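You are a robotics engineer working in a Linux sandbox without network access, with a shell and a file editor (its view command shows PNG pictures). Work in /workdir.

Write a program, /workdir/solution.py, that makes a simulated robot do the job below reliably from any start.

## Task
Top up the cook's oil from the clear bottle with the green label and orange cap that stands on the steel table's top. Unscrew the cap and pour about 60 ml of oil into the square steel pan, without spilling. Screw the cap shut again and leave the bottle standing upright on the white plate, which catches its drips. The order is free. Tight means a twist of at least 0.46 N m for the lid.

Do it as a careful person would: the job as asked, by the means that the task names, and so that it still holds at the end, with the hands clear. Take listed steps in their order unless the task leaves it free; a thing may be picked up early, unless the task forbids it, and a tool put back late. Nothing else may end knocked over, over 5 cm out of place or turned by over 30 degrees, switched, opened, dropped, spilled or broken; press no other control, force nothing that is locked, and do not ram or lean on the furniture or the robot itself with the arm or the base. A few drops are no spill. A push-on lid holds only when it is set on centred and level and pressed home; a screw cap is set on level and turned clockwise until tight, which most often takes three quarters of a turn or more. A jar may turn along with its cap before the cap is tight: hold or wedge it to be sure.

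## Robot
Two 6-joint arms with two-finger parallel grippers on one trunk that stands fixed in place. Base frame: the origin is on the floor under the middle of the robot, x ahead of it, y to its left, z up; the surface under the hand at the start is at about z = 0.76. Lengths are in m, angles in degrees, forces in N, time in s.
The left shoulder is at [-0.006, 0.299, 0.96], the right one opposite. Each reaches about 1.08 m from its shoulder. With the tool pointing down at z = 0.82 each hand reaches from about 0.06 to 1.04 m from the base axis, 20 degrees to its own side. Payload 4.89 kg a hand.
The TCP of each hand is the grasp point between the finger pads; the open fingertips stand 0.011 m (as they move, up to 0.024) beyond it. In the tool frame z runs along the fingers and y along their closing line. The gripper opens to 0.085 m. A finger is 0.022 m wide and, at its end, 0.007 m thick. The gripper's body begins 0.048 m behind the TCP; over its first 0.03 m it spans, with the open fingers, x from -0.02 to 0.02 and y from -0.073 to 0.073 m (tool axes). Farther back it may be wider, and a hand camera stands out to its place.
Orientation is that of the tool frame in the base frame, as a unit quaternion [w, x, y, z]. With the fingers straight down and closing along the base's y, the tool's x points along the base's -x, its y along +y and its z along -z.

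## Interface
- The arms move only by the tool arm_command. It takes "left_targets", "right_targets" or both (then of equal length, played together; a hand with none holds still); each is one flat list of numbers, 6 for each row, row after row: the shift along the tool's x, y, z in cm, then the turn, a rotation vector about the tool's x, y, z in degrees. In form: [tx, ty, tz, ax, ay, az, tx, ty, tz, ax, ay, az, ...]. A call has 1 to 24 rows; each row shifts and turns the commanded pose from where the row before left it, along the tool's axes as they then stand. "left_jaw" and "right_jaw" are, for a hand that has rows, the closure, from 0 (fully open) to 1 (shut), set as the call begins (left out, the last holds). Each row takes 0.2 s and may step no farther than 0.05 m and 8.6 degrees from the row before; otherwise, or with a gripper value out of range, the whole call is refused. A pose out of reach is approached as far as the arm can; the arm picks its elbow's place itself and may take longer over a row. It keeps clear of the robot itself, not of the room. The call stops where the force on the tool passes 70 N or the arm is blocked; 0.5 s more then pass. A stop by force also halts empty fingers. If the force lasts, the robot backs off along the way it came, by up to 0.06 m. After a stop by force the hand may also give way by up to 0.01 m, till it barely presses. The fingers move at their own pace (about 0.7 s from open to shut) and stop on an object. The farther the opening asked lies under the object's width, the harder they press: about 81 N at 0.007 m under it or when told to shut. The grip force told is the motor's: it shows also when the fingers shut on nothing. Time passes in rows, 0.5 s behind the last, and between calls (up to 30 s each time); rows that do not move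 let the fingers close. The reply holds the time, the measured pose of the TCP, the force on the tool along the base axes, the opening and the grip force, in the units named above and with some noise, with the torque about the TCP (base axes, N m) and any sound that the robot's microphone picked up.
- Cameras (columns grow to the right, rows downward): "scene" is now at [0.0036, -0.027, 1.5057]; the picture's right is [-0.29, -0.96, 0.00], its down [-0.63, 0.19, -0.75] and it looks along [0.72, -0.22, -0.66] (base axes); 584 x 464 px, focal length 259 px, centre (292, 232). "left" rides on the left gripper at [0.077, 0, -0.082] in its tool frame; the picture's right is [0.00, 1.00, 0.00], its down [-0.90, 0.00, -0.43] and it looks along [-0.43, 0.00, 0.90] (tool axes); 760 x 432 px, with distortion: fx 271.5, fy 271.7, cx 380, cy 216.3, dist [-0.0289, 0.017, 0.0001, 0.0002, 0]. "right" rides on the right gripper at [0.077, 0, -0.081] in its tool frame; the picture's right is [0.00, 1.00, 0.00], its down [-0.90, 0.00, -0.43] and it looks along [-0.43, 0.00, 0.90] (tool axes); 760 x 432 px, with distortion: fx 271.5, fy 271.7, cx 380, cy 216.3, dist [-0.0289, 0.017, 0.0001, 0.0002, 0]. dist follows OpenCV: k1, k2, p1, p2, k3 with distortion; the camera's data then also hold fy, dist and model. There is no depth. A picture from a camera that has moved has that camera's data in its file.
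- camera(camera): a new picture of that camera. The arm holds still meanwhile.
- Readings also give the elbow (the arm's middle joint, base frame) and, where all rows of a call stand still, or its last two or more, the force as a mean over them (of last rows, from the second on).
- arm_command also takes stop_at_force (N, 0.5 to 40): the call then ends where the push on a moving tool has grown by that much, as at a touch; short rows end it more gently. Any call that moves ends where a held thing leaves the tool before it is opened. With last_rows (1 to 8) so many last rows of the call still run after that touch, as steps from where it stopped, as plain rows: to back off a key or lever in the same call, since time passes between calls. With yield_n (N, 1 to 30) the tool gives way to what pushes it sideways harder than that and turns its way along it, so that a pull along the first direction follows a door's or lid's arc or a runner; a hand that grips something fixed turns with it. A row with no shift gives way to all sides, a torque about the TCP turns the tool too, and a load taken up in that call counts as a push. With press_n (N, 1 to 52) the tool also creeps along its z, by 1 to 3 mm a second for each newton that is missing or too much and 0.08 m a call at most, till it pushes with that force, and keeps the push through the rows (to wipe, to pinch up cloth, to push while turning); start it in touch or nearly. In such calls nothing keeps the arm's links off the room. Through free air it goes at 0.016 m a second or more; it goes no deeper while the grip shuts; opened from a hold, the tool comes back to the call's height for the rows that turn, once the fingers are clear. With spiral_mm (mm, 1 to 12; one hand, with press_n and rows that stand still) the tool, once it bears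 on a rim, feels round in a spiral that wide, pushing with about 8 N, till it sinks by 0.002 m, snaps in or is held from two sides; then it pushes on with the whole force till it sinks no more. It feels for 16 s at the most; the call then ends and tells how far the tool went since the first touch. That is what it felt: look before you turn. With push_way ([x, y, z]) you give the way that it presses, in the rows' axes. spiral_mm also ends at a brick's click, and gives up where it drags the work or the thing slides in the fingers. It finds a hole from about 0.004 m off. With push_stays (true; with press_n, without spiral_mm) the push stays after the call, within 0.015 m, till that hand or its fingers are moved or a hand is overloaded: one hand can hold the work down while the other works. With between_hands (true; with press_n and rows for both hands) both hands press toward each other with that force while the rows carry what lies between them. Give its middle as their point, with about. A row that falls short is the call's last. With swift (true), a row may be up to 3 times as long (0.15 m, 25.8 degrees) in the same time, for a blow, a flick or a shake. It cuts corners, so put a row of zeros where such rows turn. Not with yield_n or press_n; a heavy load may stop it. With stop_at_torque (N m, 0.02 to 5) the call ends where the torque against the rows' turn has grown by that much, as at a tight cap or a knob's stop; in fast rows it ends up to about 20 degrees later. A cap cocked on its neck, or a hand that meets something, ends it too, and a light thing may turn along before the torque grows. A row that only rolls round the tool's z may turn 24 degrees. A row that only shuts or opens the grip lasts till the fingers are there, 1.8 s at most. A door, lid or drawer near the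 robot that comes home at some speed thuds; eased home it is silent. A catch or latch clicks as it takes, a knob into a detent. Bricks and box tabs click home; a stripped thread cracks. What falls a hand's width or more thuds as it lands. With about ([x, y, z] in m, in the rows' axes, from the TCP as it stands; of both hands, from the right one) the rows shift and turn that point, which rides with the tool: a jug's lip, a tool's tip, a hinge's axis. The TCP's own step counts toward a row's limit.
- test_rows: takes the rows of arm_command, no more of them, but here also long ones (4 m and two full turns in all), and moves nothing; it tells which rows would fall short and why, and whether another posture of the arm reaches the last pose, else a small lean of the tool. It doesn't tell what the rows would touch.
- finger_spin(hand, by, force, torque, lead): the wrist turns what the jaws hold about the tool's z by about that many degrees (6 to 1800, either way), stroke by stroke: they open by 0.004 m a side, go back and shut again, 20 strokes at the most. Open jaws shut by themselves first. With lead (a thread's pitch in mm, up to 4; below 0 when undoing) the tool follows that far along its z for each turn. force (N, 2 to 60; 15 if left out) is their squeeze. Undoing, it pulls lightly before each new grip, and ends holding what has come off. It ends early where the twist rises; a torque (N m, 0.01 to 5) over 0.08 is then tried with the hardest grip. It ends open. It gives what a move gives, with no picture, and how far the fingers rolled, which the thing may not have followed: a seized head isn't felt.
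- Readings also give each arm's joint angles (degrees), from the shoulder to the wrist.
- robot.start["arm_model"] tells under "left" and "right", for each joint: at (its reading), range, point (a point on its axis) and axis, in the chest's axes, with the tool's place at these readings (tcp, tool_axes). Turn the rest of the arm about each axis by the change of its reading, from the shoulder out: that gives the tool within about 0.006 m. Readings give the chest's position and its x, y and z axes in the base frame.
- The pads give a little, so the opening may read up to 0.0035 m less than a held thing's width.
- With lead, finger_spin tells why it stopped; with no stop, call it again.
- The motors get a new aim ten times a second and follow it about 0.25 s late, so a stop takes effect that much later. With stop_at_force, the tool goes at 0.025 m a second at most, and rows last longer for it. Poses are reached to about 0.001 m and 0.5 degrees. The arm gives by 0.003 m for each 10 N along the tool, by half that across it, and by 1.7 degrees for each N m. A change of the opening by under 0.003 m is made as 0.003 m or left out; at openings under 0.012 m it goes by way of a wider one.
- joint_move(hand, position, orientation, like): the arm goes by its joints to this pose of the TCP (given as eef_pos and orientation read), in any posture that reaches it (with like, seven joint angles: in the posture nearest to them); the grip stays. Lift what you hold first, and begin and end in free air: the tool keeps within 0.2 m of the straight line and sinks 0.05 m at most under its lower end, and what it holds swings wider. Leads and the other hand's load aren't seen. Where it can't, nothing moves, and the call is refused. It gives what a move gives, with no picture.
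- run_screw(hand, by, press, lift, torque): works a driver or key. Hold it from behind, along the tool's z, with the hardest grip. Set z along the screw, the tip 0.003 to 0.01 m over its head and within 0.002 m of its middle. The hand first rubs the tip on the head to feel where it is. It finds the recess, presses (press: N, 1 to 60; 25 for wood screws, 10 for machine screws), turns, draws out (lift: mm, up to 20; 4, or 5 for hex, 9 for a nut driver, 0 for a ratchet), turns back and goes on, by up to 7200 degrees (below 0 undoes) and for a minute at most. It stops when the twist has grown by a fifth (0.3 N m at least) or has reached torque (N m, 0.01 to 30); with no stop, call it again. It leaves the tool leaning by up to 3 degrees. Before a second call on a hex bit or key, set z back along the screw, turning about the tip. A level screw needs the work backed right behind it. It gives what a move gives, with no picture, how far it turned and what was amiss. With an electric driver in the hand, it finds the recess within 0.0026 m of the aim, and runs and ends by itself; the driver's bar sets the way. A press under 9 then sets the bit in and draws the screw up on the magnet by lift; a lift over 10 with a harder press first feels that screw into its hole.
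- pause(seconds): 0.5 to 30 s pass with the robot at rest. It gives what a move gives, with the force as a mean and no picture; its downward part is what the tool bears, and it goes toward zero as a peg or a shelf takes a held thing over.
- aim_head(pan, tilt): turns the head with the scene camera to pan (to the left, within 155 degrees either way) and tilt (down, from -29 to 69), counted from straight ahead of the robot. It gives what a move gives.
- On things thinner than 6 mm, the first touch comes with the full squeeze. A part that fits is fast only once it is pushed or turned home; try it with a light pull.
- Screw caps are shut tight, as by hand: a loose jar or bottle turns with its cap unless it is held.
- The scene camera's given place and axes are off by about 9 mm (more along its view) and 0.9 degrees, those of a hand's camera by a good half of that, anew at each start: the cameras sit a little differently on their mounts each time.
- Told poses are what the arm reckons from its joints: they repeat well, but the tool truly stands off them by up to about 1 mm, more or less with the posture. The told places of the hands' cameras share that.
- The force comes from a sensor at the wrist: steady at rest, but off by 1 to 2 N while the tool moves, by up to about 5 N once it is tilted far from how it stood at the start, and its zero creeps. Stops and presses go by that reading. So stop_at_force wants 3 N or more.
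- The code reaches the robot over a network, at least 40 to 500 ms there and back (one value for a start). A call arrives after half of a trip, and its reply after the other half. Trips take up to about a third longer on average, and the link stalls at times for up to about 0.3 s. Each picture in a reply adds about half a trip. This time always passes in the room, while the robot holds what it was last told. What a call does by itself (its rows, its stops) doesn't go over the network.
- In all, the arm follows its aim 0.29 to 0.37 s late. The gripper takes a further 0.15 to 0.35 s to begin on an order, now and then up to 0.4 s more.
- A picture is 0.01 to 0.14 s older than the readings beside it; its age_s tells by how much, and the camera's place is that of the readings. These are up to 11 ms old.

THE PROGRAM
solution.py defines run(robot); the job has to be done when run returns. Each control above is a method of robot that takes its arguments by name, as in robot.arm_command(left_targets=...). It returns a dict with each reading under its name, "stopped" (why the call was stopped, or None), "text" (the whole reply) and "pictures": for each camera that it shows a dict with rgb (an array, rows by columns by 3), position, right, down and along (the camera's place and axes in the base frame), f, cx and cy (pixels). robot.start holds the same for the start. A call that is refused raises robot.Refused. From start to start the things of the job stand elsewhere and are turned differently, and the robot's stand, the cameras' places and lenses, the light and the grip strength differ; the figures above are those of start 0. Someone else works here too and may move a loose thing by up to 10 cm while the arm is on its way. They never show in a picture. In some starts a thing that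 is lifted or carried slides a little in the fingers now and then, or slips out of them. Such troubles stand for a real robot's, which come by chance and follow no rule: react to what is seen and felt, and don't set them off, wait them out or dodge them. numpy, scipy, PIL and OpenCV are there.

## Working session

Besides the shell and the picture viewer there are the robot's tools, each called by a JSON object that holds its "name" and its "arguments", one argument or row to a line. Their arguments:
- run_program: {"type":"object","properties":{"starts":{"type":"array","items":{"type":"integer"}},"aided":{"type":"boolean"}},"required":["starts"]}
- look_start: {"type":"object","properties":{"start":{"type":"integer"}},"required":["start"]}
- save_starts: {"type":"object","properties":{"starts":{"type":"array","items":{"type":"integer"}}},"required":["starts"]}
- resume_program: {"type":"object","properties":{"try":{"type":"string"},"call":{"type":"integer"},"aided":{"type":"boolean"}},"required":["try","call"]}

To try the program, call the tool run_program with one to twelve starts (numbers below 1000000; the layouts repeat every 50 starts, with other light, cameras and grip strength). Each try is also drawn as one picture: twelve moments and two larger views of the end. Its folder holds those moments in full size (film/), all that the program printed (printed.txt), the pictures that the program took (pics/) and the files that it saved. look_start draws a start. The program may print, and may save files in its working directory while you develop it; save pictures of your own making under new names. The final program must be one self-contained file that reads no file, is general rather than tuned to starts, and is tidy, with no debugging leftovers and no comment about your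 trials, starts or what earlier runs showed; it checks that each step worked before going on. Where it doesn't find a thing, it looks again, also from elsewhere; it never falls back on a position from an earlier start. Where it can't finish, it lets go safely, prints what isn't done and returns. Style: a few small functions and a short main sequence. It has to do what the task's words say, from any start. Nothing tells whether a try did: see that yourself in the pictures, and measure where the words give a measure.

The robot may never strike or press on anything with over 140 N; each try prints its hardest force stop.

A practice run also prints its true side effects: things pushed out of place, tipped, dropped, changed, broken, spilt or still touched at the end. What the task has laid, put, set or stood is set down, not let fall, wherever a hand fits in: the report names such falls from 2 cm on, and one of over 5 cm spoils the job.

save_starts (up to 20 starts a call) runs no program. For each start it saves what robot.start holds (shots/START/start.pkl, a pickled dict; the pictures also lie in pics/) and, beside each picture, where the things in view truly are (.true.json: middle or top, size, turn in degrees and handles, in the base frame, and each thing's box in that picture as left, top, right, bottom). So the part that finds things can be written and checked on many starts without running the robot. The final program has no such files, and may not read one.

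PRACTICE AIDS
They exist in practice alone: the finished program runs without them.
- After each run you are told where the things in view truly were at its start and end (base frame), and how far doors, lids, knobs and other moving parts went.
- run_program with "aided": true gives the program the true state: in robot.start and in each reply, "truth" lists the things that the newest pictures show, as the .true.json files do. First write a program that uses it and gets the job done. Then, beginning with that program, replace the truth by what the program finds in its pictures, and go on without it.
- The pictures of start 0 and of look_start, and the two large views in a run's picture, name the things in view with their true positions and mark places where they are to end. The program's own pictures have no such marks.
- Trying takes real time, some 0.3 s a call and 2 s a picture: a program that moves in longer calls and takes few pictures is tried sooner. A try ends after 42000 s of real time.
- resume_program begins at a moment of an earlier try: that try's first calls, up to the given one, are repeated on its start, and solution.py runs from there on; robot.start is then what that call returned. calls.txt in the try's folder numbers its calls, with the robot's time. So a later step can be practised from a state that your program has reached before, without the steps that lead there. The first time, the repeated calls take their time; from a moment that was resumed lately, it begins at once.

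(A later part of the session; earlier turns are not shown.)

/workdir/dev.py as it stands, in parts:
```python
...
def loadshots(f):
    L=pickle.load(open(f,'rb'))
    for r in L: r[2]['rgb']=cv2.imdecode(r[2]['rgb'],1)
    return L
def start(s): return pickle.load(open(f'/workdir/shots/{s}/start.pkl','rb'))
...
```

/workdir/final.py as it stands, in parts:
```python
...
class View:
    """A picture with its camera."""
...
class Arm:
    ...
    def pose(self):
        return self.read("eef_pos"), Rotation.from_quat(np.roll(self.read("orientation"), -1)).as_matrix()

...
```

```bash
cd /workdir; cut -c1-190 data/r12/13.txt | head -230; ls runs | tail -5
```

```text
  #1 2.0 arm l survey<__init__<run [0.4198, 0.1999, 1.2706] F [1.2, -0.4, 0.3] w 0.085 0.1  
  #2 cam left survey<__init__<run [0] ('bottle', [0.855, 0.166, 0.896], -99.0, 0) ('el pan', [0.59, 0.276, 0.81], -124.0, 0) (' plate', [0.466, -0.259, 0.77], 159.0, 0)
  #3 3.9 arm r survey<__init__<run [0.4199, -0.2003, 1.2702] F [1.1, 0.0, 0.5] w 0.085 0.1  
  #4 cam right survey<__init__<run [1] ('bottle', [0.855, 0.166, 0.896], -99.0, 0) ('el pan', [0.59, 0.276, 0.81], -124.0, 0) (' plate', [0.466, -0.259, 0.77], 159.0, 0)
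  #5 5.6 arm l survey<__init__<run [0.4991, 0.1997, 1.27] F [1.4, -1.8, 0.9] w 0.085 0.1  
  #6 cam left survey<__init__<run [2] ('bottle', [0.855, 0.166, 0.896], -99.0, 0) ('el pan', [0.59, 0.276, 0.81], -124.0, 0) (' plate', [0.466, -0.259, 0.77], 159.0, 0) ('lid', [0.855, 0.166
  #7 7.3 arm r survey<__init__<run [0.4995, -0.2006, 1.2701] F [0.8, -0.1, -0.1] w 0.085 0.0  
  #8 cam right survey<__init__<run [3] ('bottle', [0.855, 0.166, 0.896], -99.0, 0) ('el pan', [0.59, 0.276, 0.81], -124.0, 0) (' plate', [0.466, -0.259, 0.77], 159.0, 0) ('lid', [0.855, 0.16
scene [0.8698 0.1686] [0.592 0.276] [ 0.468 -0.26 ] [0.528 0.   ] 60
  #9 13.7 arm r park<take_by_cap<carry [0.4508, -0.3002, 1.2597] F [-0.3, 0.6, -0.6] w 0.085 0.0  
  #10 16.3 arm l grip_cap<take_by_cap<carry [0.8249, 0.1815, 1.1584] F [0.7, -1.2, 0.5] w 0.085 0.1  
  #11 cam left grip_cap<take_by_cap<carry [4] ('bottle', [0.855, 0.166, 0.896], -99.0, 0) ('el pan', [0.59, 0.276, 0.81], -124.0, 0) (' plate', [0.466, -0.259, 0.77], 159.0, 0) ('lid', [0.85
  #12 17.8 arm l sight_cap<grip_cap<take_by_cap [0.833, 0.1761, 1.1091] F [0.8, -1.1, 1.1] w 0.085 0.0  
  #13 cam left sight_cap<grip_cap<take_by_cap [5] ('bottle', [0.855, 0.166, 0.896], -99.0, 0) ('el pan', [0.59, 0.276, 0.81], -124.0, 0) (' plate', [0.466, -0.259, 0.77], 159.0, 0) ('lid', [
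  #14 21.3 arm l sight_cap<grip_cap<take_by_cap [0.8332, 0.1762, 1.1092] F [0.9, -1.0, 1.3] w 0.085 0.0  
  #15 cam left sight_cap<grip_cap<take_by_cap [6] ('bottle', [0.855, 0.166, 0.896], -99.0, 0) ('el pan', [0.59, 0.276, 0.81], -124.0, 0) (' plate', [0.466, -0.259, 0.77], 159.0, 0) ('lid', [
  #16 27.3 arm l sight_cap<grip_cap<take_by_cap [0.8326, 0.1756, 1.1091] F [0.6, -0.5, 0.5] w 0.085 0.0  
  #17 cam left sight_cap<grip_cap<take_by_cap [7] ('bottle', [0.855, 0.166, 0.896], -99.0, 0) ('el pan', [0.59, 0.276, 0.81], -124.0, 0) (' plate', [0.466, -0.259, 0.77], 159.0, 0) ('lid', [
  #18 30.8 arm l sight_cap<grip_cap<take_by_cap [0.8327, 0.1757, 1.1095] F [2.1, -0.4, 0.8] w 0.085 0.0  
sight [0.8597 0.1671] [0.8541 0.1691] [0.8572 0.1597]
  #19 32.0 arm l grip_cap<take_by_cap<carry [0.8351, 0.1705, 1.0853] F [0.7, -0.9, 0.5] w 0.085 0.0  
  #20 34.8 arm l grip_cap<take_by_cap<carry [0.8517, 0.1652, 1.039] F [1.1, -1.8, 1.6] w 0.085 0.0  
  #21 37.2 arm l jaw<grip_cap<take_by_cap [0.8521, 0.1656, 1.0386] F [1.9, -0.2, 1.5] w 0.0359 59.3  
  #22 38.6 arm l carry<run [0.8524, 0.1652, 1.0777] F [1.0, -1.0, -9.1] w 0.0359 59.4  
  #23 39.8 pause weigh<carry<run [1.05, -1.22, -8.85] [-0.16, 0.4, -0.4] 
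weight 8.85 lift 0.04 left 70
  #24 cam left carry<run [8] ('bottle', [0.855, 0.165, 0.936], -99.0, 0) ('el pan', [0.59, 0.276, 0.81], -124.0, 0) (' plate', [0.466, -0.259, 0.77], 159.0, 0) ('lid', [0.855, 0.165, 1.067],
  #25 44.9 arm l carry<run [0.524, 0.0042, 1.0803] F [2.0, -0.3, -8.4] w 0.0359 59.3  
  #26 cam left carry<run [9] ('bottle', [0.525, 0.003, 0.938], -123.0, 0) ('el pan', [0.59, 0.276, 0.81], -124.0, 0) (' plate', [0.466, -0.259, 0.77], 159.0, 0) ('lid', [0.526, 0.003, 1.069]
  #27 49.1 arm l set_down<carry<run [0.5248, 0.0034, 1.0387] F [1.6, -0.7, -7.0] w 0.0359 59.1 stopped in row 16 (left hand): the force on the tool changed by as much as was asked; the comma
set down -8.700305266273745e-05 stopped in row 16 (left hand): the force on the tool changed by as much as was asked; the commanded pose now lies on the row's line, as far along as the tool 
  #28 51.2 arm l jaw<carry<run [0.524, 0.004, 1.0391] F [0.3, -0.9, 1.0] w 0.085 0.0  
  #29 53.1 arm l carry<run [0.5043, 0.0222, 1.114] F [1.2, -0.9, -0.2] w 0.085 0.0  
  #30 cam left carry<run [10] ('bottle', [0.526, 0.003, 0.896], -123.0, 0) ('el pan', [0.59, 0.276, 0.81], -124.0, 0) (' plate', [0.466, -0.259, 0.77], 159.0, 0) ('lid', [0.526, 0.003, 1.027
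  #31 54.6 arm l park<hold_bottle<run [0.4862, 0.0386, 1.1803] F [0.6, -0.4, 0.1] w 0.085 0.1  
  #32 56.8 arm l park<hold_bottle<run [0.4509, 0.2994, 1.2599] F [0.8, -0.3, -0.5] w 0.085 0.0  
  #33 57.8 arm r park<hold_bottle<run [0.4501, -0.2997, 1.2593] F [0.3, 0.4, -0.3] w 0.085 0.1  
  #34 60.9 joi r swing<hold_bottle<run [0.4581, -0.1211, 1.1853] F [1.4, -1.1, 1.3] w 0.085 0.1  
  #35 64.3 arm r hold_bottle<run [0.458, -0.1207, 0.8844] F [1.4, -0.9, 0.8] w 0.085 0.2  
  #36 67.0 arm l grip_cap<hold_bottle<run [0.5293, -0.0005, 1.1419] F [0.2, 1.2, 0.3] w 0.085 0.0  
  #37 cam left grip_cap<hold_bottle<run [11] ('bottle', [0.526, 0.003, 0.896], -123.0, 0) ('el pan', [0.59, 0.276, 0.81], -124.0, 0) (' plate', [0.466, -0.259, 0.77], 159.0, 0) ('lid', [0.52
  #38 68.3 arm l sight_cap<grip_cap<hold_bottle [0.5312, 0.0015, 1.1165] F [0.4, 0.4, 0.3] w 0.085 0.1  
  #39 cam left sight_cap<grip_cap<hold_bottle [12] ('bottle', [0.526, 0.003, 0.896], -123.0, 0) ('el pan', [0.59, 0.276, 0.81], -124.0, 0) (' plate', [0.466, -0.259, 0.77], 159.0, 0) ('lid',
  #40 71.8 arm l sight_cap<grip_cap<hold_bottle [0.5311, 0.0014, 1.116] F [0.3, -0.5, 0.0] w 0.085 0.1  
  #41 cam left sight_cap<grip_cap<hold_bottle [13] ('bottle', [0.526, 0.003, 0.896], -123.0, 0) ('el pan', [0.59, 0.276, 0.81], -124.0, 0) (' plate', [0.466, -0.259, 0.77], 159.0, 0) ('lid',
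  #42 77.7 arm l sight_cap<grip_cap<hold_bottle [0.5312, 0.0016, 1.1163] F [0.6, 0.0, 0.0] w 0.085 0.0  
  #43 cam left sight_cap<grip_cap<hold_bottle [14] ('bottle', [0.526, 0.003, 0.896], -123.0, 0) ('el pan', [0.59, 0.276, 0.81], -124.0, 0) (' plate', [0.466, -0.259, 0.77], 159.0, 0) ('lid',
  #44 81.2 arm l sight_cap<grip_cap<hold_bottle [0.531, 0.0019, 1.1158] F [1.2, -0.4, -1.0] w 0.085 0.2  
sight [0.5305 0.0011] [0.5262 0.0074] [ 0.5241 -0.0037]
  #45 82.4 arm l grip_cap<hold_bottle<run [0.5256, 0.002, 1.0909] F [0.9, 1.2, 0.4] w 0.085 0.0  
  #46 85.2 arm l grip_cap<hold_bottle<run [0.5257, 0.0018, 1.0408] F [1.0, 0.5, 0.4] w 0.085 0.1  
  #47 87.5 arm l jaw<grip_cap<hold_bottle [0.5257, 0.0019, 1.0411] F [1.5, 0.9, 0.7] w 0.0359 60.4  
  #48 88.5 arm r hold_bottle<run [0.4548, -0.1197, 0.8854] F [1.4, -1.4, 0.5] w 0.085 0.0  
  #49 cam right hold_bottle<run [15] ('bottle', [0.525, 0.003, 0.897], -123.0, 0) ('el pan', [0.59, 0.276, 0.81], -124.0, 0) (' plate', [0.466, -0.259, 0.77], 159.0, 0) ('lid', [0.525, 0.003
turn 57.734444187435756 60
  #50 90.4 arm r hold_bottle<run [0.4903, -0.058, 0.8851] F [1.2, -1.1, 0.7] w 0.085 0.0  
  #51 94.0 arm r hold_bottle<run [0.5246, 0.0012, 0.8857] F [1.8, -1.1, 1.1] w 0.085 0.0  
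  #52 95.8 arm r jaw<grip_body<hold_bottle [0.5242, 0.001, 0.8857] F [0.3, -1.1, 0.6] w 0.0764 5.8  
body 0.12 0.0764 5.8
  #53 98.0 arm r jaw<grip_body<hold_bottle [0.5241, 0.0009, 0.8856] F [-1.5, -0.7, 0.9] w 0.0737 14.9  
body 0.16 0.0737 14.9
  #54 99.6 arm r jaw<grip_body<hold_bottle [0.5243, 0.0007, 0.8855] F [-2.2, -1.4, 1.1] w 0.0718 24.4  
body 0.2 0.0718 24.4
  #55 124.0 fin l unscrew<run [0.5264, 0.0029, 1.0497] F [1.0, -0.5, -0.2] w 0.0359 59.4 it has come off its thread and is still held ['fingers rolled: -340.0', 'strokes: 3']
unscrew it has come off its thread and is still held -340.0
  #56 126.0 arm l unscrew<run [0.5272, 0.0032, 1.0992] F [1.3, 0.5, 0.1] w 0.0359 59.2  
  #57 127.2 arm l sight_ring<unscrew<run [0.5145, 0.0248, 1.0992] F [1.1, 0.2, 1.2] w 0.0359 59.3  
  #58 cam left sight_ring<unscrew<run [16] ('bottle', [0.526, 0.003, 0.897], -123.0, 0) ('el pan', [0.59, 0.276, 0.81], -124.0, 0) (' plate', [0.466, -0.259, 0.77], 159.0, 0) ('lid', [0.514,
ring 0.42653993
  #59 cam right pour<run [17] ('bottle', [0.526, 0.003, 0.897], -122.0, 0) ('el pan', [0.59, 0.276, 0.81], -124.0, 0) (' plate', [0.466, -0.259, 0.77], 159.0, 0) ('lid', [0.514, 0.026, 1.085
offset -0.0009763188878947407
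  #60 132.1 arm l pour<run [0.5144, 0.0248, 1.0992] F [0.5, -0.1, 0.2] w 0.0359 58.9  
  #61 134.6 arm l pour<run [0.428, 0.321, 1.1807] F [1.2, -1.3, 0.7] w 0.0359 59.1  
  #62 cam left pour<run [18] ('bottle', [0.526, 0.003, 0.897], -123.0, 0) ('el pan', [0.59, 0.276, 0.81], -124.0, 0) (' plate', [0.466, -0.259, 0.77], 159.0, 0) ('lid', [0.433, 0.32, 1.168],
pan [0.5246 0.0008] 30
  #63 137.3 arm r pour<run [0.5246, 0.0008, 0.9502] F [1.4, -0.7, -7.8] w 0.0718 23.9  
  #64 141.3 arm r pour<run [0.6245, -0.1725, 0.9499] F [1.6, -1.4, -7.9] w 0.0718 23.1  
  #65 cam right pour<run [19] ('bottle', [0.628, -0.171, 0.961], -152.0, 0) ('el pan', [0.59, 0.276, 0.81], -124.0, 0) (' plate', [0.466, -0.259, 0.77], 159.0, 0) ('lid', [0.433, 0.32, 1.168
  #66 cam left pour<run [20] ('bottle', [0.628, -0.171, 0.961], -152.0, 0) ('el pan', [0.59, 0.276, 0.81], -124.0, 0) (' plate', [0.466, -0.259, 0.77], 159.0, 0) ('lid', [0.433, 0.32, 1.168]
pan again [0.596 0.28 ]
  #67 147.1 arm r pour<run [0.6027, -0.1352, 0.9495] F [1.3, -1.6, -7.8] w 0.0718 25.0  
  #68 cam left pour<run [21] ('bottle', [0.6, -0.124, 0.953], -151.0, 72) ('el pan', [0.59, 0.276, 0.81], -124.0, 0) (' plate', [0.466, -0.259, 0.77], 159.0, 0) ('lid', [0.433, 0.32, 1.168],
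pan again [0.596 0.28 ]
  #69 149.0 arm r read<lean_till_it_runs<dose [0.6041, -0.1353, 0.9507] F [1.9, -1.6, -7.7] w 0.0718 25.8  
  #70 150.2 pause weigh<read<lean_till_it_runs [1.8, -1.57, 1.11] [1.86, -1.59, -7.83] 
  #71 cam right read<lean_till_it_runs<dose [22] ('bottle', [0.601, -0.124, 0.953], -151.0, 77) ('el pan', [0.59, 0.276, 0.81], -124.0, 0) (' plate', [0.466, -0.259, 0.77], 159.0, 0) ('lid',
   level 17.95 contrast 0.24 tilt 76.53
  #72 151.5 arm r read<lean_till_it_runs<dose [0.6037, -0.1368, 0.9502] F [1.3, -1.7, -8.0] w 0.0718 25.4  
  #73 152.7 pause weigh<read<lean_till_it_runs [1.83, -1.51, 1.1] [1.43, -1.9, -7.82] 
  #74 cam right read<lean_till_it_runs<dose [23] ('bottle', [0.601, -0.125, 0.953], -151.0, 77) ('el pan', [0.59, 0.276, 0.81], -124.0, 0) (' plate', [0.466, -0.259, 0.77], 159.0, 0) ('lid',
   level 17.90 contrast 0.23 tilt 76.53
  #75 154.0 arm r read<lean_till_it_runs<dose [0.6044, -0.1367, 0.9494] F [1.7, -1.5, -8.2] w 0.0718 25.7  
  #76 155.1 pause weigh<read<lean_till_it_runs [1.81, -1.52, 1.14] [1.78, -1.6, -8.33] 
  #77 cam right read<lean_till_it_runs<dose [24] ('bottle', [0.602, -0.126, 0.952], -151.0, 78) ('el pan', [0.59, 0.276, 0.81], -124.0, 0) (' plate', [0.466, -0.259, 0.77], 159.0, 0) ('lid',
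   level 17.60 contrast 0.24 tilt 77.55
  #78 156.4 arm r read<lean_till_it_runs<dose [0.6035, -0.1376, 0.9498] F [1.7, -1.8, -8.5] w 0.0718 26.0  
  #79 157.6 pause weigh<read<lean_till_it_runs [1.85, -1.52, 1.12] [1.62, -1.6, -8.44] 
  #80 cam right read<lean_till_it_runs<dose [25] ('bottle', [0.601, -0.126, 0.952], -151.0, 79) ('el pan', [0.59, 0.276, 0.81], -124.0, 0) (' plate', [0.466, -0.259, 0.77], 159.0, 0) ('lid',
   level 17.05 contrast 0.21 tilt 78.56
  #81 158.9 arm r read<lean_till_it_runs<dose [0.6047, -0.1368, 0.9505] F [1.3, -1.6, -8.1] w 0.0718 25.0  
  #82 160.1 pause weigh<read<lean_till_it_runs [1.83, -1.52, 1.09] [1.15, -1.61, -7.89] 
  #83 cam right read<lean_till_it_runs<dose [26] ('bottle', [0.602, -0.126, 0.952], -150.0, 79) ('el pan', [0.59, 0.276, 0.81], -124.0, 0) (' plate', [0.466, -0.259, 0.77], 159.0, 0) ('lid',
   level 15.70 contrast 0.22 tilt 79.31
  #84 161.6 pause weigh<read<drain [1.87, -1.57, 1.11] [1.11, -1.6, -7.8] 
  #85 cam right read<drain<dose [27] ('bottle', [0.602, -0.126, 0.952], -150.0, 79) ('el pan', [0.59, 0.276, 0.81], -124.0, 0) (' plate', [0.466, -0.259, 0.77], 159.0, 0) ('lid', [0.433, 0.3
   level 15.40 contrast 0.23 tilt 79.31
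  #86 163.1 pause weigh<read<drain [1.85, -1.56, 1.11] [1.1, -1.61, -7.74] 
  #87 cam right read<drain<dose [28] ('bottle', [0.602, -0.126, 0.952], -150.0, 79) ('el pan', [0.59, 0.276, 0.81], -124.0, 0) (' plate', [0.466, -0.259, 0.77], 159.0, 0) ('lid', [0.433, 0.3
   level 14.85 contrast 0.24 tilt 79.31
   to go 3.6 flow 6.6 felt 17
  #88 164.4 arm r dose<pour<run [0.6032, -0.1358, 0.9499] F [2.3, -1.8, -7.5] w 0.0718 25.9  
  #89 165.5 arm r read<dose<pour [0.6044, -0.1359, 0.9502] F [2.1, -1.3, -7.6] w 0.0718 25.2  
  #90 166.7 pause weigh<read<dose [1.9, -1.62, 1.06] [1.99, -1.41, -7.31] 
  #91 cam right read<dose<pour [29] ('bottle', [0.602, -0.125, 0.952], -151.0, 76) ('el pan', [0.59, 0.276, 0.81], -124.0, 0) (' plate', [0.466, -0.259, 0.77], 159.0, 0) ('lid', [0.433, 0.32
   level 15.85 contrast 0.23 tilt 76.17
  #92 168.0 arm r read<dose<pour [0.6036, -0.1371, 0.9498] F [1.9, -2.0, -7.9] w 0.0718 25.2  
  #93 169.2 pause weigh<read<dose [1.86, -1.63, 1.03] [1.72, -2.06, -8.09] 
  #94 cam right read<dose<pour [30] ('bottle', [0.6, -0.126, 0.952], -150.0, 77) ('el pan', [0.59, 0.276, 0.81], -124.0, 0) (' plate', [0.466, -0.259, 0.77], 159.0, 0) ('lid', [0.433, 0.32, 
   level 16.15 contrast 0.23 tilt 76.76
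  #95 170.5 arm r read<dose<pour [0.6045, -0.1367, 0.9506] F [1.9, -1.9, -8.0] w 0.0718 25.2  
  #96 171.7 pause weigh<read<dose [1.85, -1.62, 1.03] [1.71, -1.95, -8.07] 
  #97 cam right read<dose<pour [31] ('bottle', [0.601, -0.126, 0.953], -150.0, 78) ('el pan', [0.59, 0.276, 0.81], -124.0, 0) (' plate', [0.466, -0.259, 0.77], 159.0, 0) ('lid', [0.433, 0.32
   level 15.70 contrast 0.25 tilt 77.73
POURED 34.500000000001 [37.8 31.5 34.2]
  #98 173.0 arm r read<drain<dose [0.6047, -0.1373, 0.9493] F [2.1, -1.8, -8.2] w 0.0718 25.6  
  #99 174.1 pause weigh<read<drain [1.86, -1.62, 1.0] [1.91, -2.02, -8.03] 
  #100 cam right read<drain<dose [32] ('bottle', [0.602, -0.126, 0.951], -151.0, 79) ('el pan', [0.59, 0.276, 0.81], -124.0, 0) (' plate', [0.466, -0.259, 0.77], 159.0, 0) ('lid', [0.433, 0.
   level 15.60 contrast 0.24 tilt 79.25
  #101 175.6 pause weigh<read<drain [1.85, -1.64, 0.98] [1.92, -2.02, -7.99] 
  #102 cam right read<drain<dose [33] ('bottle', [0.602, -0.126, 0.951], -151.0, 79) ('el pan', [0.59, 0.276, 0.81], -124.0, 0) (' plate', [0.466, -0.259, 0.77], 159.0, 0) ('lid', [0.433, 0.
   level 15.45 contrast 0.24 tilt 79.25
   to go 17.4 flow 1.8 felt -11
  #103 176.9 arm r read<drain<dose [0.6041, -0.1372, 0.9506] F [1.7, -1.8, -7.8] w 0.0718 25.8  
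  #104 178.1 pause weigh<read<drain [1.82, -1.61, 0.95] [1.85, -1.75, -7.83] 
  #105 cam right read<drain<dose [34] ('bottle', [0.601, -0.126, 0.952], -151.0, 80) ('el pan', [0.59, 0.276, 0.81], -124.0, 0) (' plate', [0.466, -0.259, 0.77], 159.0, 0) ('lid', [0.433, 0.
   level 14.30 contrast 0.25 tilt 79.44
   to go -3.3 flow 8.3 felt 7
  #106 179.4 arm r dose<pour<run [0.6035, -0.136, 0.9497] F [1.7, -2.0, -8.0] w 0.0718 25.2  
  #107 180.4 arm r read<dose<pour [0.6034, -0.1362, 0.9502] F [1.6, -2.0, -8.0] w 0.0718 25.2  
  #108 181.6 pause weigh<read<dose [1.78, -1.61, 0.94] [1.64, -2.0, -7.94] 
  #109 cam right read<dose<pour [35] ('bottle', [0.601, -0.125, 0.953], -150.0, 76) ('el pan', [0.59, 0.276, 0.81], -124.0, 0) (' plate', [0.466, -0.259, 0.77], 159.0, 0) ('lid', [0.433, 0.3
   level 15.05 contrast 0.21 tilt 76.00
  #110 182.9 arm r read<dose<pour [0.6036, -0.1361, 0.9502] F [1.7, -1.2, -7.5] w 0.0718 25.4  
  #111 184.1 pause weigh<read<dose [1.8, -1.66, 0.94] [1.83, -1.19, -7.44] 
  #112 cam right read<dose<pour [36] ('bottle', [0.601, -0.125, 0.952], -151.0, 77) ('el pan', [0.59, 0.276, 0.81], -124.0, 0) (' plate', [0.466, -0.259, 0.77], 159.0, 0) ('lid', [0.433, 0.3
   level 15.50 contrast 0.24 tilt 76.95
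  #113 185.4 arm r read<dose<pour [0.6036, -0.1372, 0.9501] F [1.6, -1.8, -8.0] w 0.0718 25.1  
  #114 186.6 pause weigh<read<dose [1.8, -1.63, 0.97] [1.66, -1.73, -8.04] 
  #115 cam right read<dose<pour [37] ('bottle', [0.601, -0.126, 0.952], -150.0, 78) ('el pan', [0.59, 0.276, 0.81], -124.0, 0) (' plate', [0.466, -0.259, 0.77], 159.0, 0) ('lid', [0.433, 0.3
   level 15.10 contrast 0.26 tilt 77.51
POURED 46.800000000001354 [52.2 43.2 45. ]
  #116 187.9 arm r read<drain<dose [0.605, -0.1372, 0.9498] F [2.0, -2.1, -7.6] w 0.0718 25.4  
  #117 189.1 pause weigh<read<drain [1.8, -1.66, 1.01] [1.94, -2.15, -7.58] 
  #118 cam right read<drain<dose [38] ('bottle', [0.602, -0.126, 0.952], -151.0, 80) ('el pan', [0.59, 0.276, 0.81], -124.0, 0) (' plate', [0.466, -0.259, 0.77], 159.0, 0) ('lid', [0.433, 0.
   level 14.05 contrast 0.25 tilt 79.77
  #119 190.5 pause weigh<read<drain [1.85, -1.66, 0.99] [1.94, -2.14, -7.55] 
  #120 cam right read<drain<dose [39] ('bottle', [0.602, -0.126, 0.952], -151.0, 80) ('el pan', [0.59, 0.276, 0.81], -124.0, 0) (' plate', [0.466, -0.259, 0.77], 159.0, 0) ('lid', [0.433, 0.
   level 13.95 contrast 0.25 tilt 79.77
   to go 3.6 flow 1.3 felt 38
  #121 192.0 arm r read<drain<dose [0.604, -0.137, 0.9501] F [1.8, -2.2, -7.8] w 0.0718 25.5  
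  #122 193.1 pause weigh<read<drain [1.79, -1.72, 1.02] [1.78, -2.2, -7.79] 
  #123 cam right read<drain<dose [40] ('bottle', [0.601, -0.126, 0.952], -150.0, 80) ('el pan', [0.59, 0.276, 0.81], -124.0, 0) (' plate', [0.466, -0.259, 0.77], 159.0, 0) ('lid', [0.433, 0.
   level 13.55 contrast 0.24 tilt 80.04
   to go -3.6 flow 2.8 felt 11
  #124 194.4 arm r dose<pour<run [0.6031, -0.136, 0.9507] F [2.0, -2.1, -7.6] w 0.0718 25.6  
  #125 195.4 arm r read<dose<pour [0.6042, -0.1362, 0.9497] F [1.8, -1.9, -7.4] w 0.0718 24.8  
  #126 196.6 pause weigh<read<dose [1.79, -1.82, 1.05] [1.8, -1.82, -7.47] 
  #127 cam right read<dose<pour [41] ('bottle', [0.601, -0.125, 0.952], -150.0, 76) ('el pan', [0.59, 0.276, 0.81], -124.0, 0) (' plate', [0.466, -0.259, 0.77], 159.0, 0) ('lid', [0.433, 0.3
   level 14.30 contrast 0.22 tilt 76.02
  #128 197.9 arm r read<dose<pour [0.6042, -0.1362, 0.9502] F [1.9, -1.8, -7.5] w 0.0718 25.2  
  #129 199.1 pause weigh<read<dose [1.73, -1.8, 1.06] [2.06, -1.8, -7.42] 
  #130 cam right read<dose<pour [42] ('bottle', [0.601, -0.125, 0.953], -151.0, 77) ('el pan', [0.59, 0.276, 0.81], -124.0, 0) (' plate', [0.466, -0.259, 0.77], 159.0, 0) ('lid', [0.433, 0.3
   level 13.95 contrast 0.21 tilt 76.69
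  #131 200.4 arm r read<dose<pour [0.6033, -0.1373, 0.9498] F [1.8, -1.5, -7.5] w 0.0718 25.2  
  #132 201.6 pause weigh<read<dose [1.72, -1.76, 1.09] [1.76, -1.47, -7.39] 
  #133 cam right read<dose<pour [43] ('bottle', [0.6, -0.126, 0.952], -151.0, 78) ('el pan', [0.59, 0.276, 0.81], -124.0, 0) (' plate', [0.466, -0.259, 0.77], 159.0, 0) ('lid', [0.433, 0.32,
   level 14.10 contrast 0.22 tilt 77.50
POURED 66.60000000000193 [65.7 71.1 63. ]
  #134 206.9 arm r pour<run [0.6252, -0.1723, 0.9501] F [1.8, -1.9, -7.5] w 0.0718 23.5  
  #135 cam right pour<run [44] ('bottle', [0.628, -0.171, 0.962], -153.0, 0) ('el pan', [0.59, 0.276, 0.81], -124.0, 0) (' plate', [0.466, -0.259, 0.77], 159.0, 0) ('lid', [0.433, 0.32, 1.16
  #136 211.2 arm r pour<run [0.5245, 0.0005, 0.9511] F [1.5, -1.4, -7.6] w 0.0718 24.1  
  #137 214.8 arm r set_down<pour<run [0.5239, 0.0005, 0.9092] F [1.3, -0.9, -6.7] w 0.0718 23.5  
  #138 217.6 arm r set_down<pour<run [0.524, 0.0006, 0.8853] F [1.4, -0.6, -4.3] w 0.0718 23.6 stopped in row 10 (right hand): the force on the tool changed by as much as was asked; the comm
set down -9.999999999998899e-05 stopped in row 10 (right hand): the force on the tool changed by as much as was asked; the commanded pose now lies on the row's line, as far along as the tool
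  #139 cam right pour<run [45] ('bottle', [0.526, 0.003, 0.897], -122.0, 0) ('el pan', [0.59, 0.276, 0.81], -124.0, 0) (' plate', [0.466, -0.259, 0.77], 159.0, 0) ('lid', [0.433, 0.32, 1.168
  #140 219.7 arm r jaw<pour<run [0.524, 0.0006, 0.8853] F [1.7, -0.9, 0.8] w 0.085 0.0  
  #141 220.7 arm r pour<run [0.524, 0.0006, 0.8853] F [1.6, -0.7, 0.9] w 0.085 0.2  
  #142 222.5 arm r jaw<grip_body<pour [0.524, 0.0011, 0.8854] F [0.7, -0.8, 0.6] w 0.0764 6.1  
body 0.12 0.0764 6.1
  #143 225.1 arm r jaw<grip_body<pour [0.5243, 0.0014, 0.8852] F [1.0, -1.5, 0.7] w 0.0737 12.5  
body 0.16 0.0737 12.5
  #144 226.7 arm r jaw<grip_body<pour [0.5243, 0.0014, 0.8852] F [0.9, -1.2, 1.7] w 0.0718 23.4  
body 0.2 0.0718 23.4
  #145 228.3 arm r jaw<grip_body<pour [0.5242, 0.0014, 0.8852] F [1.9, -0.3, 0.4] w 0.0694 36.3  
body 0.24 0.0694 36.3
  #146 cam right pour<run [46] ('bottle', [0.527, 0.005, 0.897], -122.0, 0) ('el pan', [0.59, 0.276, 0.81], -124.0, 0) (' plate', [0.466, -0.259, 0.77], 159.0, 0) ('lid', [0.433, 0.32, 1.168
  #147 232.1 arm l screw_on<run [0.5265, 0.0037, 1.1202] F [1.4, -0.6, -0.6] w 0.0359 59.3  
  #148 237.8 arm l screw_on<run [0.5269, 0.0028, 1.1197] F [0.4, -0.2, -0.4] w 0.0359 59.3  
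  #149 239.0 arm l sight_ring<screw_on<run [0.5145, 0.025, 1.0996] F [1.3, -0.2, 0.8] w 0.0359 58.9  
  #150 cam left sight_ring<screw_on<run [47] ('bottle', [0.526, 0.005, 0.897], -122.0, 0) ('el pan', [0.59, 0.276, 0.81], -124.0, 0) (' plate', [0.466, -0.259, 0.77], 159.0, 0) ('lid', [0.51
ring 0.42435473
ring [0.5228 0.0032] [0.5231 0.0053]
  #151 240.9 arm l screw_on<run [0.5266, 0.0052, 1.0647] F [0.5, 0.2, -0.4] w 0.0359 59.2  
  #152 244.3 arm l screw_on<run [0.5271, 0.0048, 1.0443] F [1.0, -0.8, 0.5] w 0.0359 58.7 stopped in row 14 (left hand): the force on the tool changed by as much as was asked; the commanded 
seat stopped in row 14 (left hand): the force on the tool changed by as much as was asked; the commanded pose now lies on the row's line, as far along as the tool got [ 0.0004 -0.0002 -0.005
  #153 263.3 fin l screw_on<run [0.5272, 0.0051, 1.0419] F [0.7, 0.4, -0.4] w 0.0538 0.0 the twist at the wrist rose to the torque asked for ['fingers rolled: 248.0', 'strokes: 3']
screw the twist at the wrist rose to the torque asked for 248.0 [ 0.0005  0.0001 -0.0078]
  #154 265.3 arm l jaw<screw_on<run [0.5272, 0.0051, 1.0419] F [1.0, 0.5, -0.6] w 0.0846 0.1  
  #155 266.5 arm l screw_on<run [0.5271, 0.0053, 1.1116] F [1.2, -0.6, -0.2] w 0.085 0.1  
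  #156 cam left screw_on<run [48] ('bottle', [0.527, 0.006, 0.897], -126.0, 0) ('el pan', [0.59, 0.276, 0.81], -124.0, 0) (' plate', [0.466, -0.259, 0.77], 159.0, 0) ('lid', [0.527, 0.006, 1
  #157 268.8 arm r jaw<run [0.5242, 0.0014, 0.885] F [1.2, -0.9, 1.3] w 0.085 0.1  
  #158 271.0 arm r run [0.4537, -0.1196, 0.8846] F [1.7, -0.7, 0.8] w 0.085 0.1  
  #159 272.2 arm l park<run [0.5082, 0.0221, 1.1803] F [1.2, -0.5, -1.0] w 0.0846 0.2  
  #160 275.6 arm l park<run [0.4494, 0.3004, 1.2594] F [1.6, -0.6, -0.5] w 0.085 0.1  
  #161 278.0 arm r park<run [0.4376, -0.133, 1.1798] F [1.1, -1.3, 0.6] w 0.085 0.1  
  #162 281.1 joi r swing<park<run [0.4502, -0.3002, 1.2601] F [-0.7, 0.8, 0.0] w 0.085 0.0  
  #163 282.9 arm r run [0.2679, -0.2502, 1.2593] F [0.2, 0.1, -0.4] w 0.085 0.0  
  #164 cam right run [49] ('bottle', [0.527, 0.006, 0.896], -126.0, 0) ('el pan', [0.59, 0.276, 0.81], -124.0, 0) (' plate', [0.466, -0.259, 0.77], 159.0, 0) ('lid', [0.527, 0.006, 1.028], -
  #165 285.0 arm l run [0.2676, 0.2497, 1.2608] F [1.9, -0.6, 0.7] w 0.0846 0.0  
  #166 cam left run [50] ('bottle', [0.527, 0.006, 0.896], -126.0, 0) ('el pan', [0.59, 0.276, 0.81], -124.0, 0) (' plate', [0.466, -0.259, 0.77], 159.0, 0) ('lid', [0.527, 0.006, 1.028], -5
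plate [ 0.468 -0.256]
  #167 287.2 arm l park<take_by_cap<carry [0.4495, 0.3012, 1.2589] F [0.6, -0.6, 0.1] w 0.085 0.1  
  #168 290.0 arm r grip_cap<take_by_cap<carry [0.5254, 0.0025, 1.1428] F [-0.1, 0.0, 0.0] w 0.085 0.0  
  #169 cam right grip_cap<take_by_cap<carry [51] ('bottle', [0.527, 0.006, 0.896], -126.0, 0) ('el pan', [0.59, 0.276, 0.81], -124.0, 0) (' plate', [0.466, -0.259, 0.77], 159.0, 0) ('lid', [
  #170 291.3 arm r sight_cap<grip_cap<take_by_cap [0.5294, 0.0062, 1.1154] F [0.0, 0.2, -0.3] w 0.085 0.1  
  #171 cam right sight_cap<grip_cap<take_by_cap [52] ('bottle', [0.527, 0.006, 0.896], -126.0, 0) ('el pan', [0.59, 0.276, 0.81], -124.0, 0) (' plate', [0.466, -0.259, 0.77], 159.0, 0) ('lid
  #172 294.8 arm r sight_cap<grip_cap<take_by_cap [0.5295, 0.0063, 1.1172] F [0.0, 0.3, -0.6] w 0.085 0.0  
  #173 cam right sight_cap<grip_cap<take_by_cap [53] ('bottle', [0.527, 0.006, 0.896], -126.0, 0) ('el pan', [0.59, 0.276, 0.81], -124.0, 0) (' plate', [0.466, -0.259, 0.77], 159.0, 0) ('lid
  #174 300.7 arm r sight_cap<grip_cap<take_by_cap [0.5288, 0.0061, 1.1157] F [-0.3, 0.2, -0.3] w 0.085 0.0  
  #175 cam right sight_cap<grip_cap<take_by_cap [54] ('bottle', [0.527, 0.006, 0.896], -126.0, 0) ('el pan', [0.59, 0.276, 0.81], -124.0, 0) (' plate', [0.466, -0.259, 0.77], 159.0, 0) ('lid
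012_start2
012_start4
012_start6
012_start7
012_start9
```

View /workdir/start0/pics/000_scene.png

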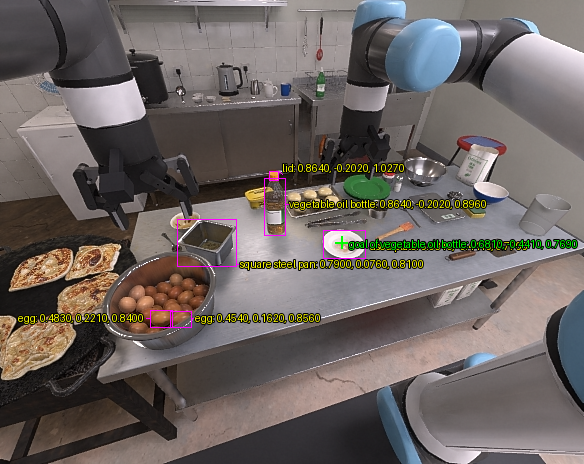

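```bash
cd /workdir; cp -r src old/src_v3; cp final.py old/final_v3.py; cat > k1.py <<'E'
from h4 import *
L=loadshots('data/r12/13.pkl'); S=start(13)
for h in ('right',):
    v=View(S['pictures'][h]); t,a=pose(S,h); eye=(v.position-t)@a; ea=v.axes@a; P(eye,S['pictures'][h]['right'],S['pictures'][h]['position'],S['pictures'][h].keys())
    for x in L:
        if x[1]!=h: continue
        v=View(x[2]); t,a=pose(x[4],h)
        P(x[0][:12],np.round(((v.position-t)@a-eye)*1000,2),np.round(np.degrees(Rotation.from_matrix((v.axes@a).T@ea).as_rotvec()),3))
E
python3 k1.py | head -30; python3 h4.py | cut -c1-220
```

```text
[ 0.0774 -0.0002 -0.0812] [-0.001   1.     -0.0002] [ 0.3878 -0.0916  1.2765] dict_keys(['position', 'right', 'down', 'along', 'f', 'cx', 'cy', 'fy', 'dist', 'model', 'age_s', 'rgb'])
survey<__ini [ 0.14 -0.11 -0.23] [0.086 0.016 0.046]
survey<__ini [-0.04 -0.29  0.06] [-0.069 -0.013 -0.095]
hold_bottle< [-0.44  0.17 -0.78] [ 0.104 -0.191  0.107]
pour<run [-0.89 -0.18 -0.92] [-0.006 -0.139  0.084]
pour<run [-0.93  0.44 -0.62] [ 0.015 -0.154  0.024]
read<lean_ti [-0.59 -0.17 -0.8 ] [ 0.023 -0.096  0.137]
read<lean_ti [-0.66 -0.05 -0.63] [ 0.025 -0.099  0.153]
read<lean_ti [-0.52  0.   -0.89] [ 0.089 -0.063 -0.024]
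read<lean_ti [-0.94  0.2  -0.66] [ 0.152 -0.03   0.086]
read<lean_ti [-0.85 -0.23 -0.76] [0.125 0.008 0.084]
read<drain<d [-0.85 -0.23 -0.76] [0.12  0.011 0.082]
read<drain<d [-0.85 -0.23 -0.76] [0.12  0.011 0.082]
read<dose<po [-1.09 -0.44 -1.01] [0.037 0.022 0.016]
read<dose<po [-0.8   0.45 -0.86] [0.124 0.043 0.068]
read<dose<po [-0.95 -0.02 -0.88] [ 0.021 -0.039  0.039]
read<drain<d [-0.56  0.45 -0.79] [ 0.067 -0.043  0.145]
read<drain<d [-0.56  0.45 -0.79] [ 0.069 -0.044  0.152]
read<drain<d [-0.87 -0.34 -1.05] [ 0.03  -0.077  0.009]
read<dose<po [-0.64 -0.21 -0.85] [0.029 0.02  0.08 ]
read<dose<po [-0.7   0.14 -1.02] [0.035 0.009 0.127]
read<dose<po [-1.    0.34 -0.85] [0.118 0.052 0.109]
read<drain<d [-0.79 -0.06 -0.84] [ 0.052 -0.039  0.093]
read<drain<d [-0.79 -0.06 -0.84] [ 0.052 -0.039  0.093]
read<drain<d [-0.9  -0.02 -1.24] [0.033 0.016 0.113]
read<dose<po [-0.79  0.1  -1.04] [ 0.13  -0.044  0.056]
read<dose<po [-0.65 -0.1  -1.  ] [ 0.086 -0.062  0.001]
read<dose<po [-0.79  0.09 -0.94] [ 0.055 -0.019  0.108]
pour<run [-0.51  0.02 -0.71] [-0.02  -0.112  0.115]
pour<run [-0.93  0.2  -0.91] [ 0.099 -0.111  0.109]
r10/0  g70[-0.8,0.1]0.5 s70[0.3,-0.0]0.5 s70[-1.1,0.0]0.7 s70[-0.6,-0.2]0.6 g90[-1.2,0.7]0.6 s90[-1.2,0.3]0.7 s90[-0.1,1.0]0.6 s90[0.0,-0.1]0.7
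r10/1  g30[1.3,-3.1]0.4 s30[-4.0,-2.1]0.6 g20[3.0,-2.9]0.5 g30[2.4,-2.6]0.4 s30[-3.9,-2.1]0.6 g90[-0.5,-0.3]0.6 s90[-1.2,-0.4]0.6 s90[-1.0,0.8]0.6 s90[-0.7,0.4]0.5
r10/3  g60[1.6,-2.6]0.3 s50[2.6,-1.2]0.5 g90[-1.2,-1.5]0.6 s90[-0.7,-1.2]0.7 s90[-0.6,-1.3]0.7 s90[0.0,-0.6]0.8
r10/5  g90[0.6,-0.5]0.7 s90[0.3,-0.6]0.7 s90[1.4,-0.2]0.5 s90[0.7,0.1]0.6 g90[0.9,-0.2]0.7 s90[0.9,-0.0]0.7 s90[2.2,-0.8]0.6 s90[0.7,-0.0]0.8
r10/8  g90[-0.8,0.5]0.6 s90[-1.0,0.3]0.7 s90[0.4,0.3]0.6 s90[0.2,0.6]0.7 g90[0.1,0.8]0.7 s90[-0.5,-0.2]0.8 s90[-0.9,0.5]0.7 s90[0.6,1.2]0.8
r12/2  g50[3.5,-1.5]0.3 s50[2.3,-1.1]0.4 g90[0.2,0.4]0.6 s90[-0.2,-0.2]0.6 s90[-0.2,0.6]0.6 s90[0.3,0.3]0.6
r12/4  g70[0.7,-1.3]0.3 s70[0.4,0.6]0.4 s70[-1.1,-0.3]0.5 s70[-0.6,-0.7]0.6 g90[-0.0,-0.5]0.7 s90[0.1,-0.5]0.7 s90[-0.9,0.4]0.7 s90[0.4,0.1]0.7
r12/6  g40[2.8,1.1]0.2 s40[3.3,-0.2]0.4 g90[-0.0,-1.1]0.5 s90[0.3,-1.6]0.6 s90[-0.6,-0.7]0.6 s90[0.4,-0.7]0.6
r12/7  g60[-1.1,1.9]0.4 s50[-0.1,-0.1]0.4 g90[-1.3,-0.7]0.7 s90[-1.7,-0.5]0.7 s90[-1.0,-0.1]0.8 s90[-0.9,-0.7]0.7
r12/9  g70[2.5,-2.9]0.3 s70[1.7,-2.0]0.3 s70[0.2,-1.4]0.5 s70[0.2,-1.2]0.6 g90[1.4,-2.1]0.5 s90[0.4,-1.7]0.6 s90[-0.7,-1.8]0.6 s90[0.7,0.0]0.6
r12/11  g70[-2.3,-0.4]0.5 s70[-0.5,-0.5]0.5 s70[-2.1,-0.2]0.7 s70[-1.0,-0.2]0.5 g90[-0.5,-0.1]0.5 s90[-0.4,-0.4]0.6 s90[-1.2,-0.6]0.6 s90[-0.2,0.5]0.7
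r12/13  g70[4.2,1.0]0.2 s70[3.4,0.8]0.3 s70[1.1,0.5]0.4 s70[1.0,0.1]0.5 g90[0.7,-0.0]0.5 s90[0.7,-0.6]0.5 s90[-0.1,0.5]0.6 s90[2.6,1.2]0.6
r12/12  g70[2.8,-0.8]0.2 s70[2.6,0.7]0.3 s70[0.7,0.1]0.4 s70[0.2,-0.7]0.5 g70[3.3,0.5]0.2 s70[2.1,-0.1]0.3 s70[0.3,0.4]0.4 s70[-0.3,-0.6]0.6
('g', 20.0) 1 [ 2.9897 -2.8629] [0. 0.]
('g', 30.0) 2 [ 1.8502 -2.865 ] [0.5232 0.2724]
('g', 40.0) 1 [2.8035 1.1032] [0. 0.]
('g', 50.0) 1 [ 3.4983 -1.452 ] [0. 0.]
('g', 60.0) 2 [ 0.2329 -0.3894] [1.349  2.2494]
('g', 70.0) 7 [ 1.4935 -0.5548] [2.1778 1.1877]
('g', 90.0) 14 [-0.1186 -0.3292] [0.7949 0.7849]
('s', 30.0) 2 [-3.9408 -2.1099] [0.0907 0.0316]
('s', 40.0) 1 [ 3.3353 -0.1898] [0. 0.]
('s', 50.0) 3 [ 1.6297 -0.77  ] [1.2109 0.4896]
('s', 70.0) 21 [ 0.3335 -0.2402] [1.3091 0.6924]
('s', 90.0) 42 [-0.0566 -0.1525] [0.8795 0.728 ]
```

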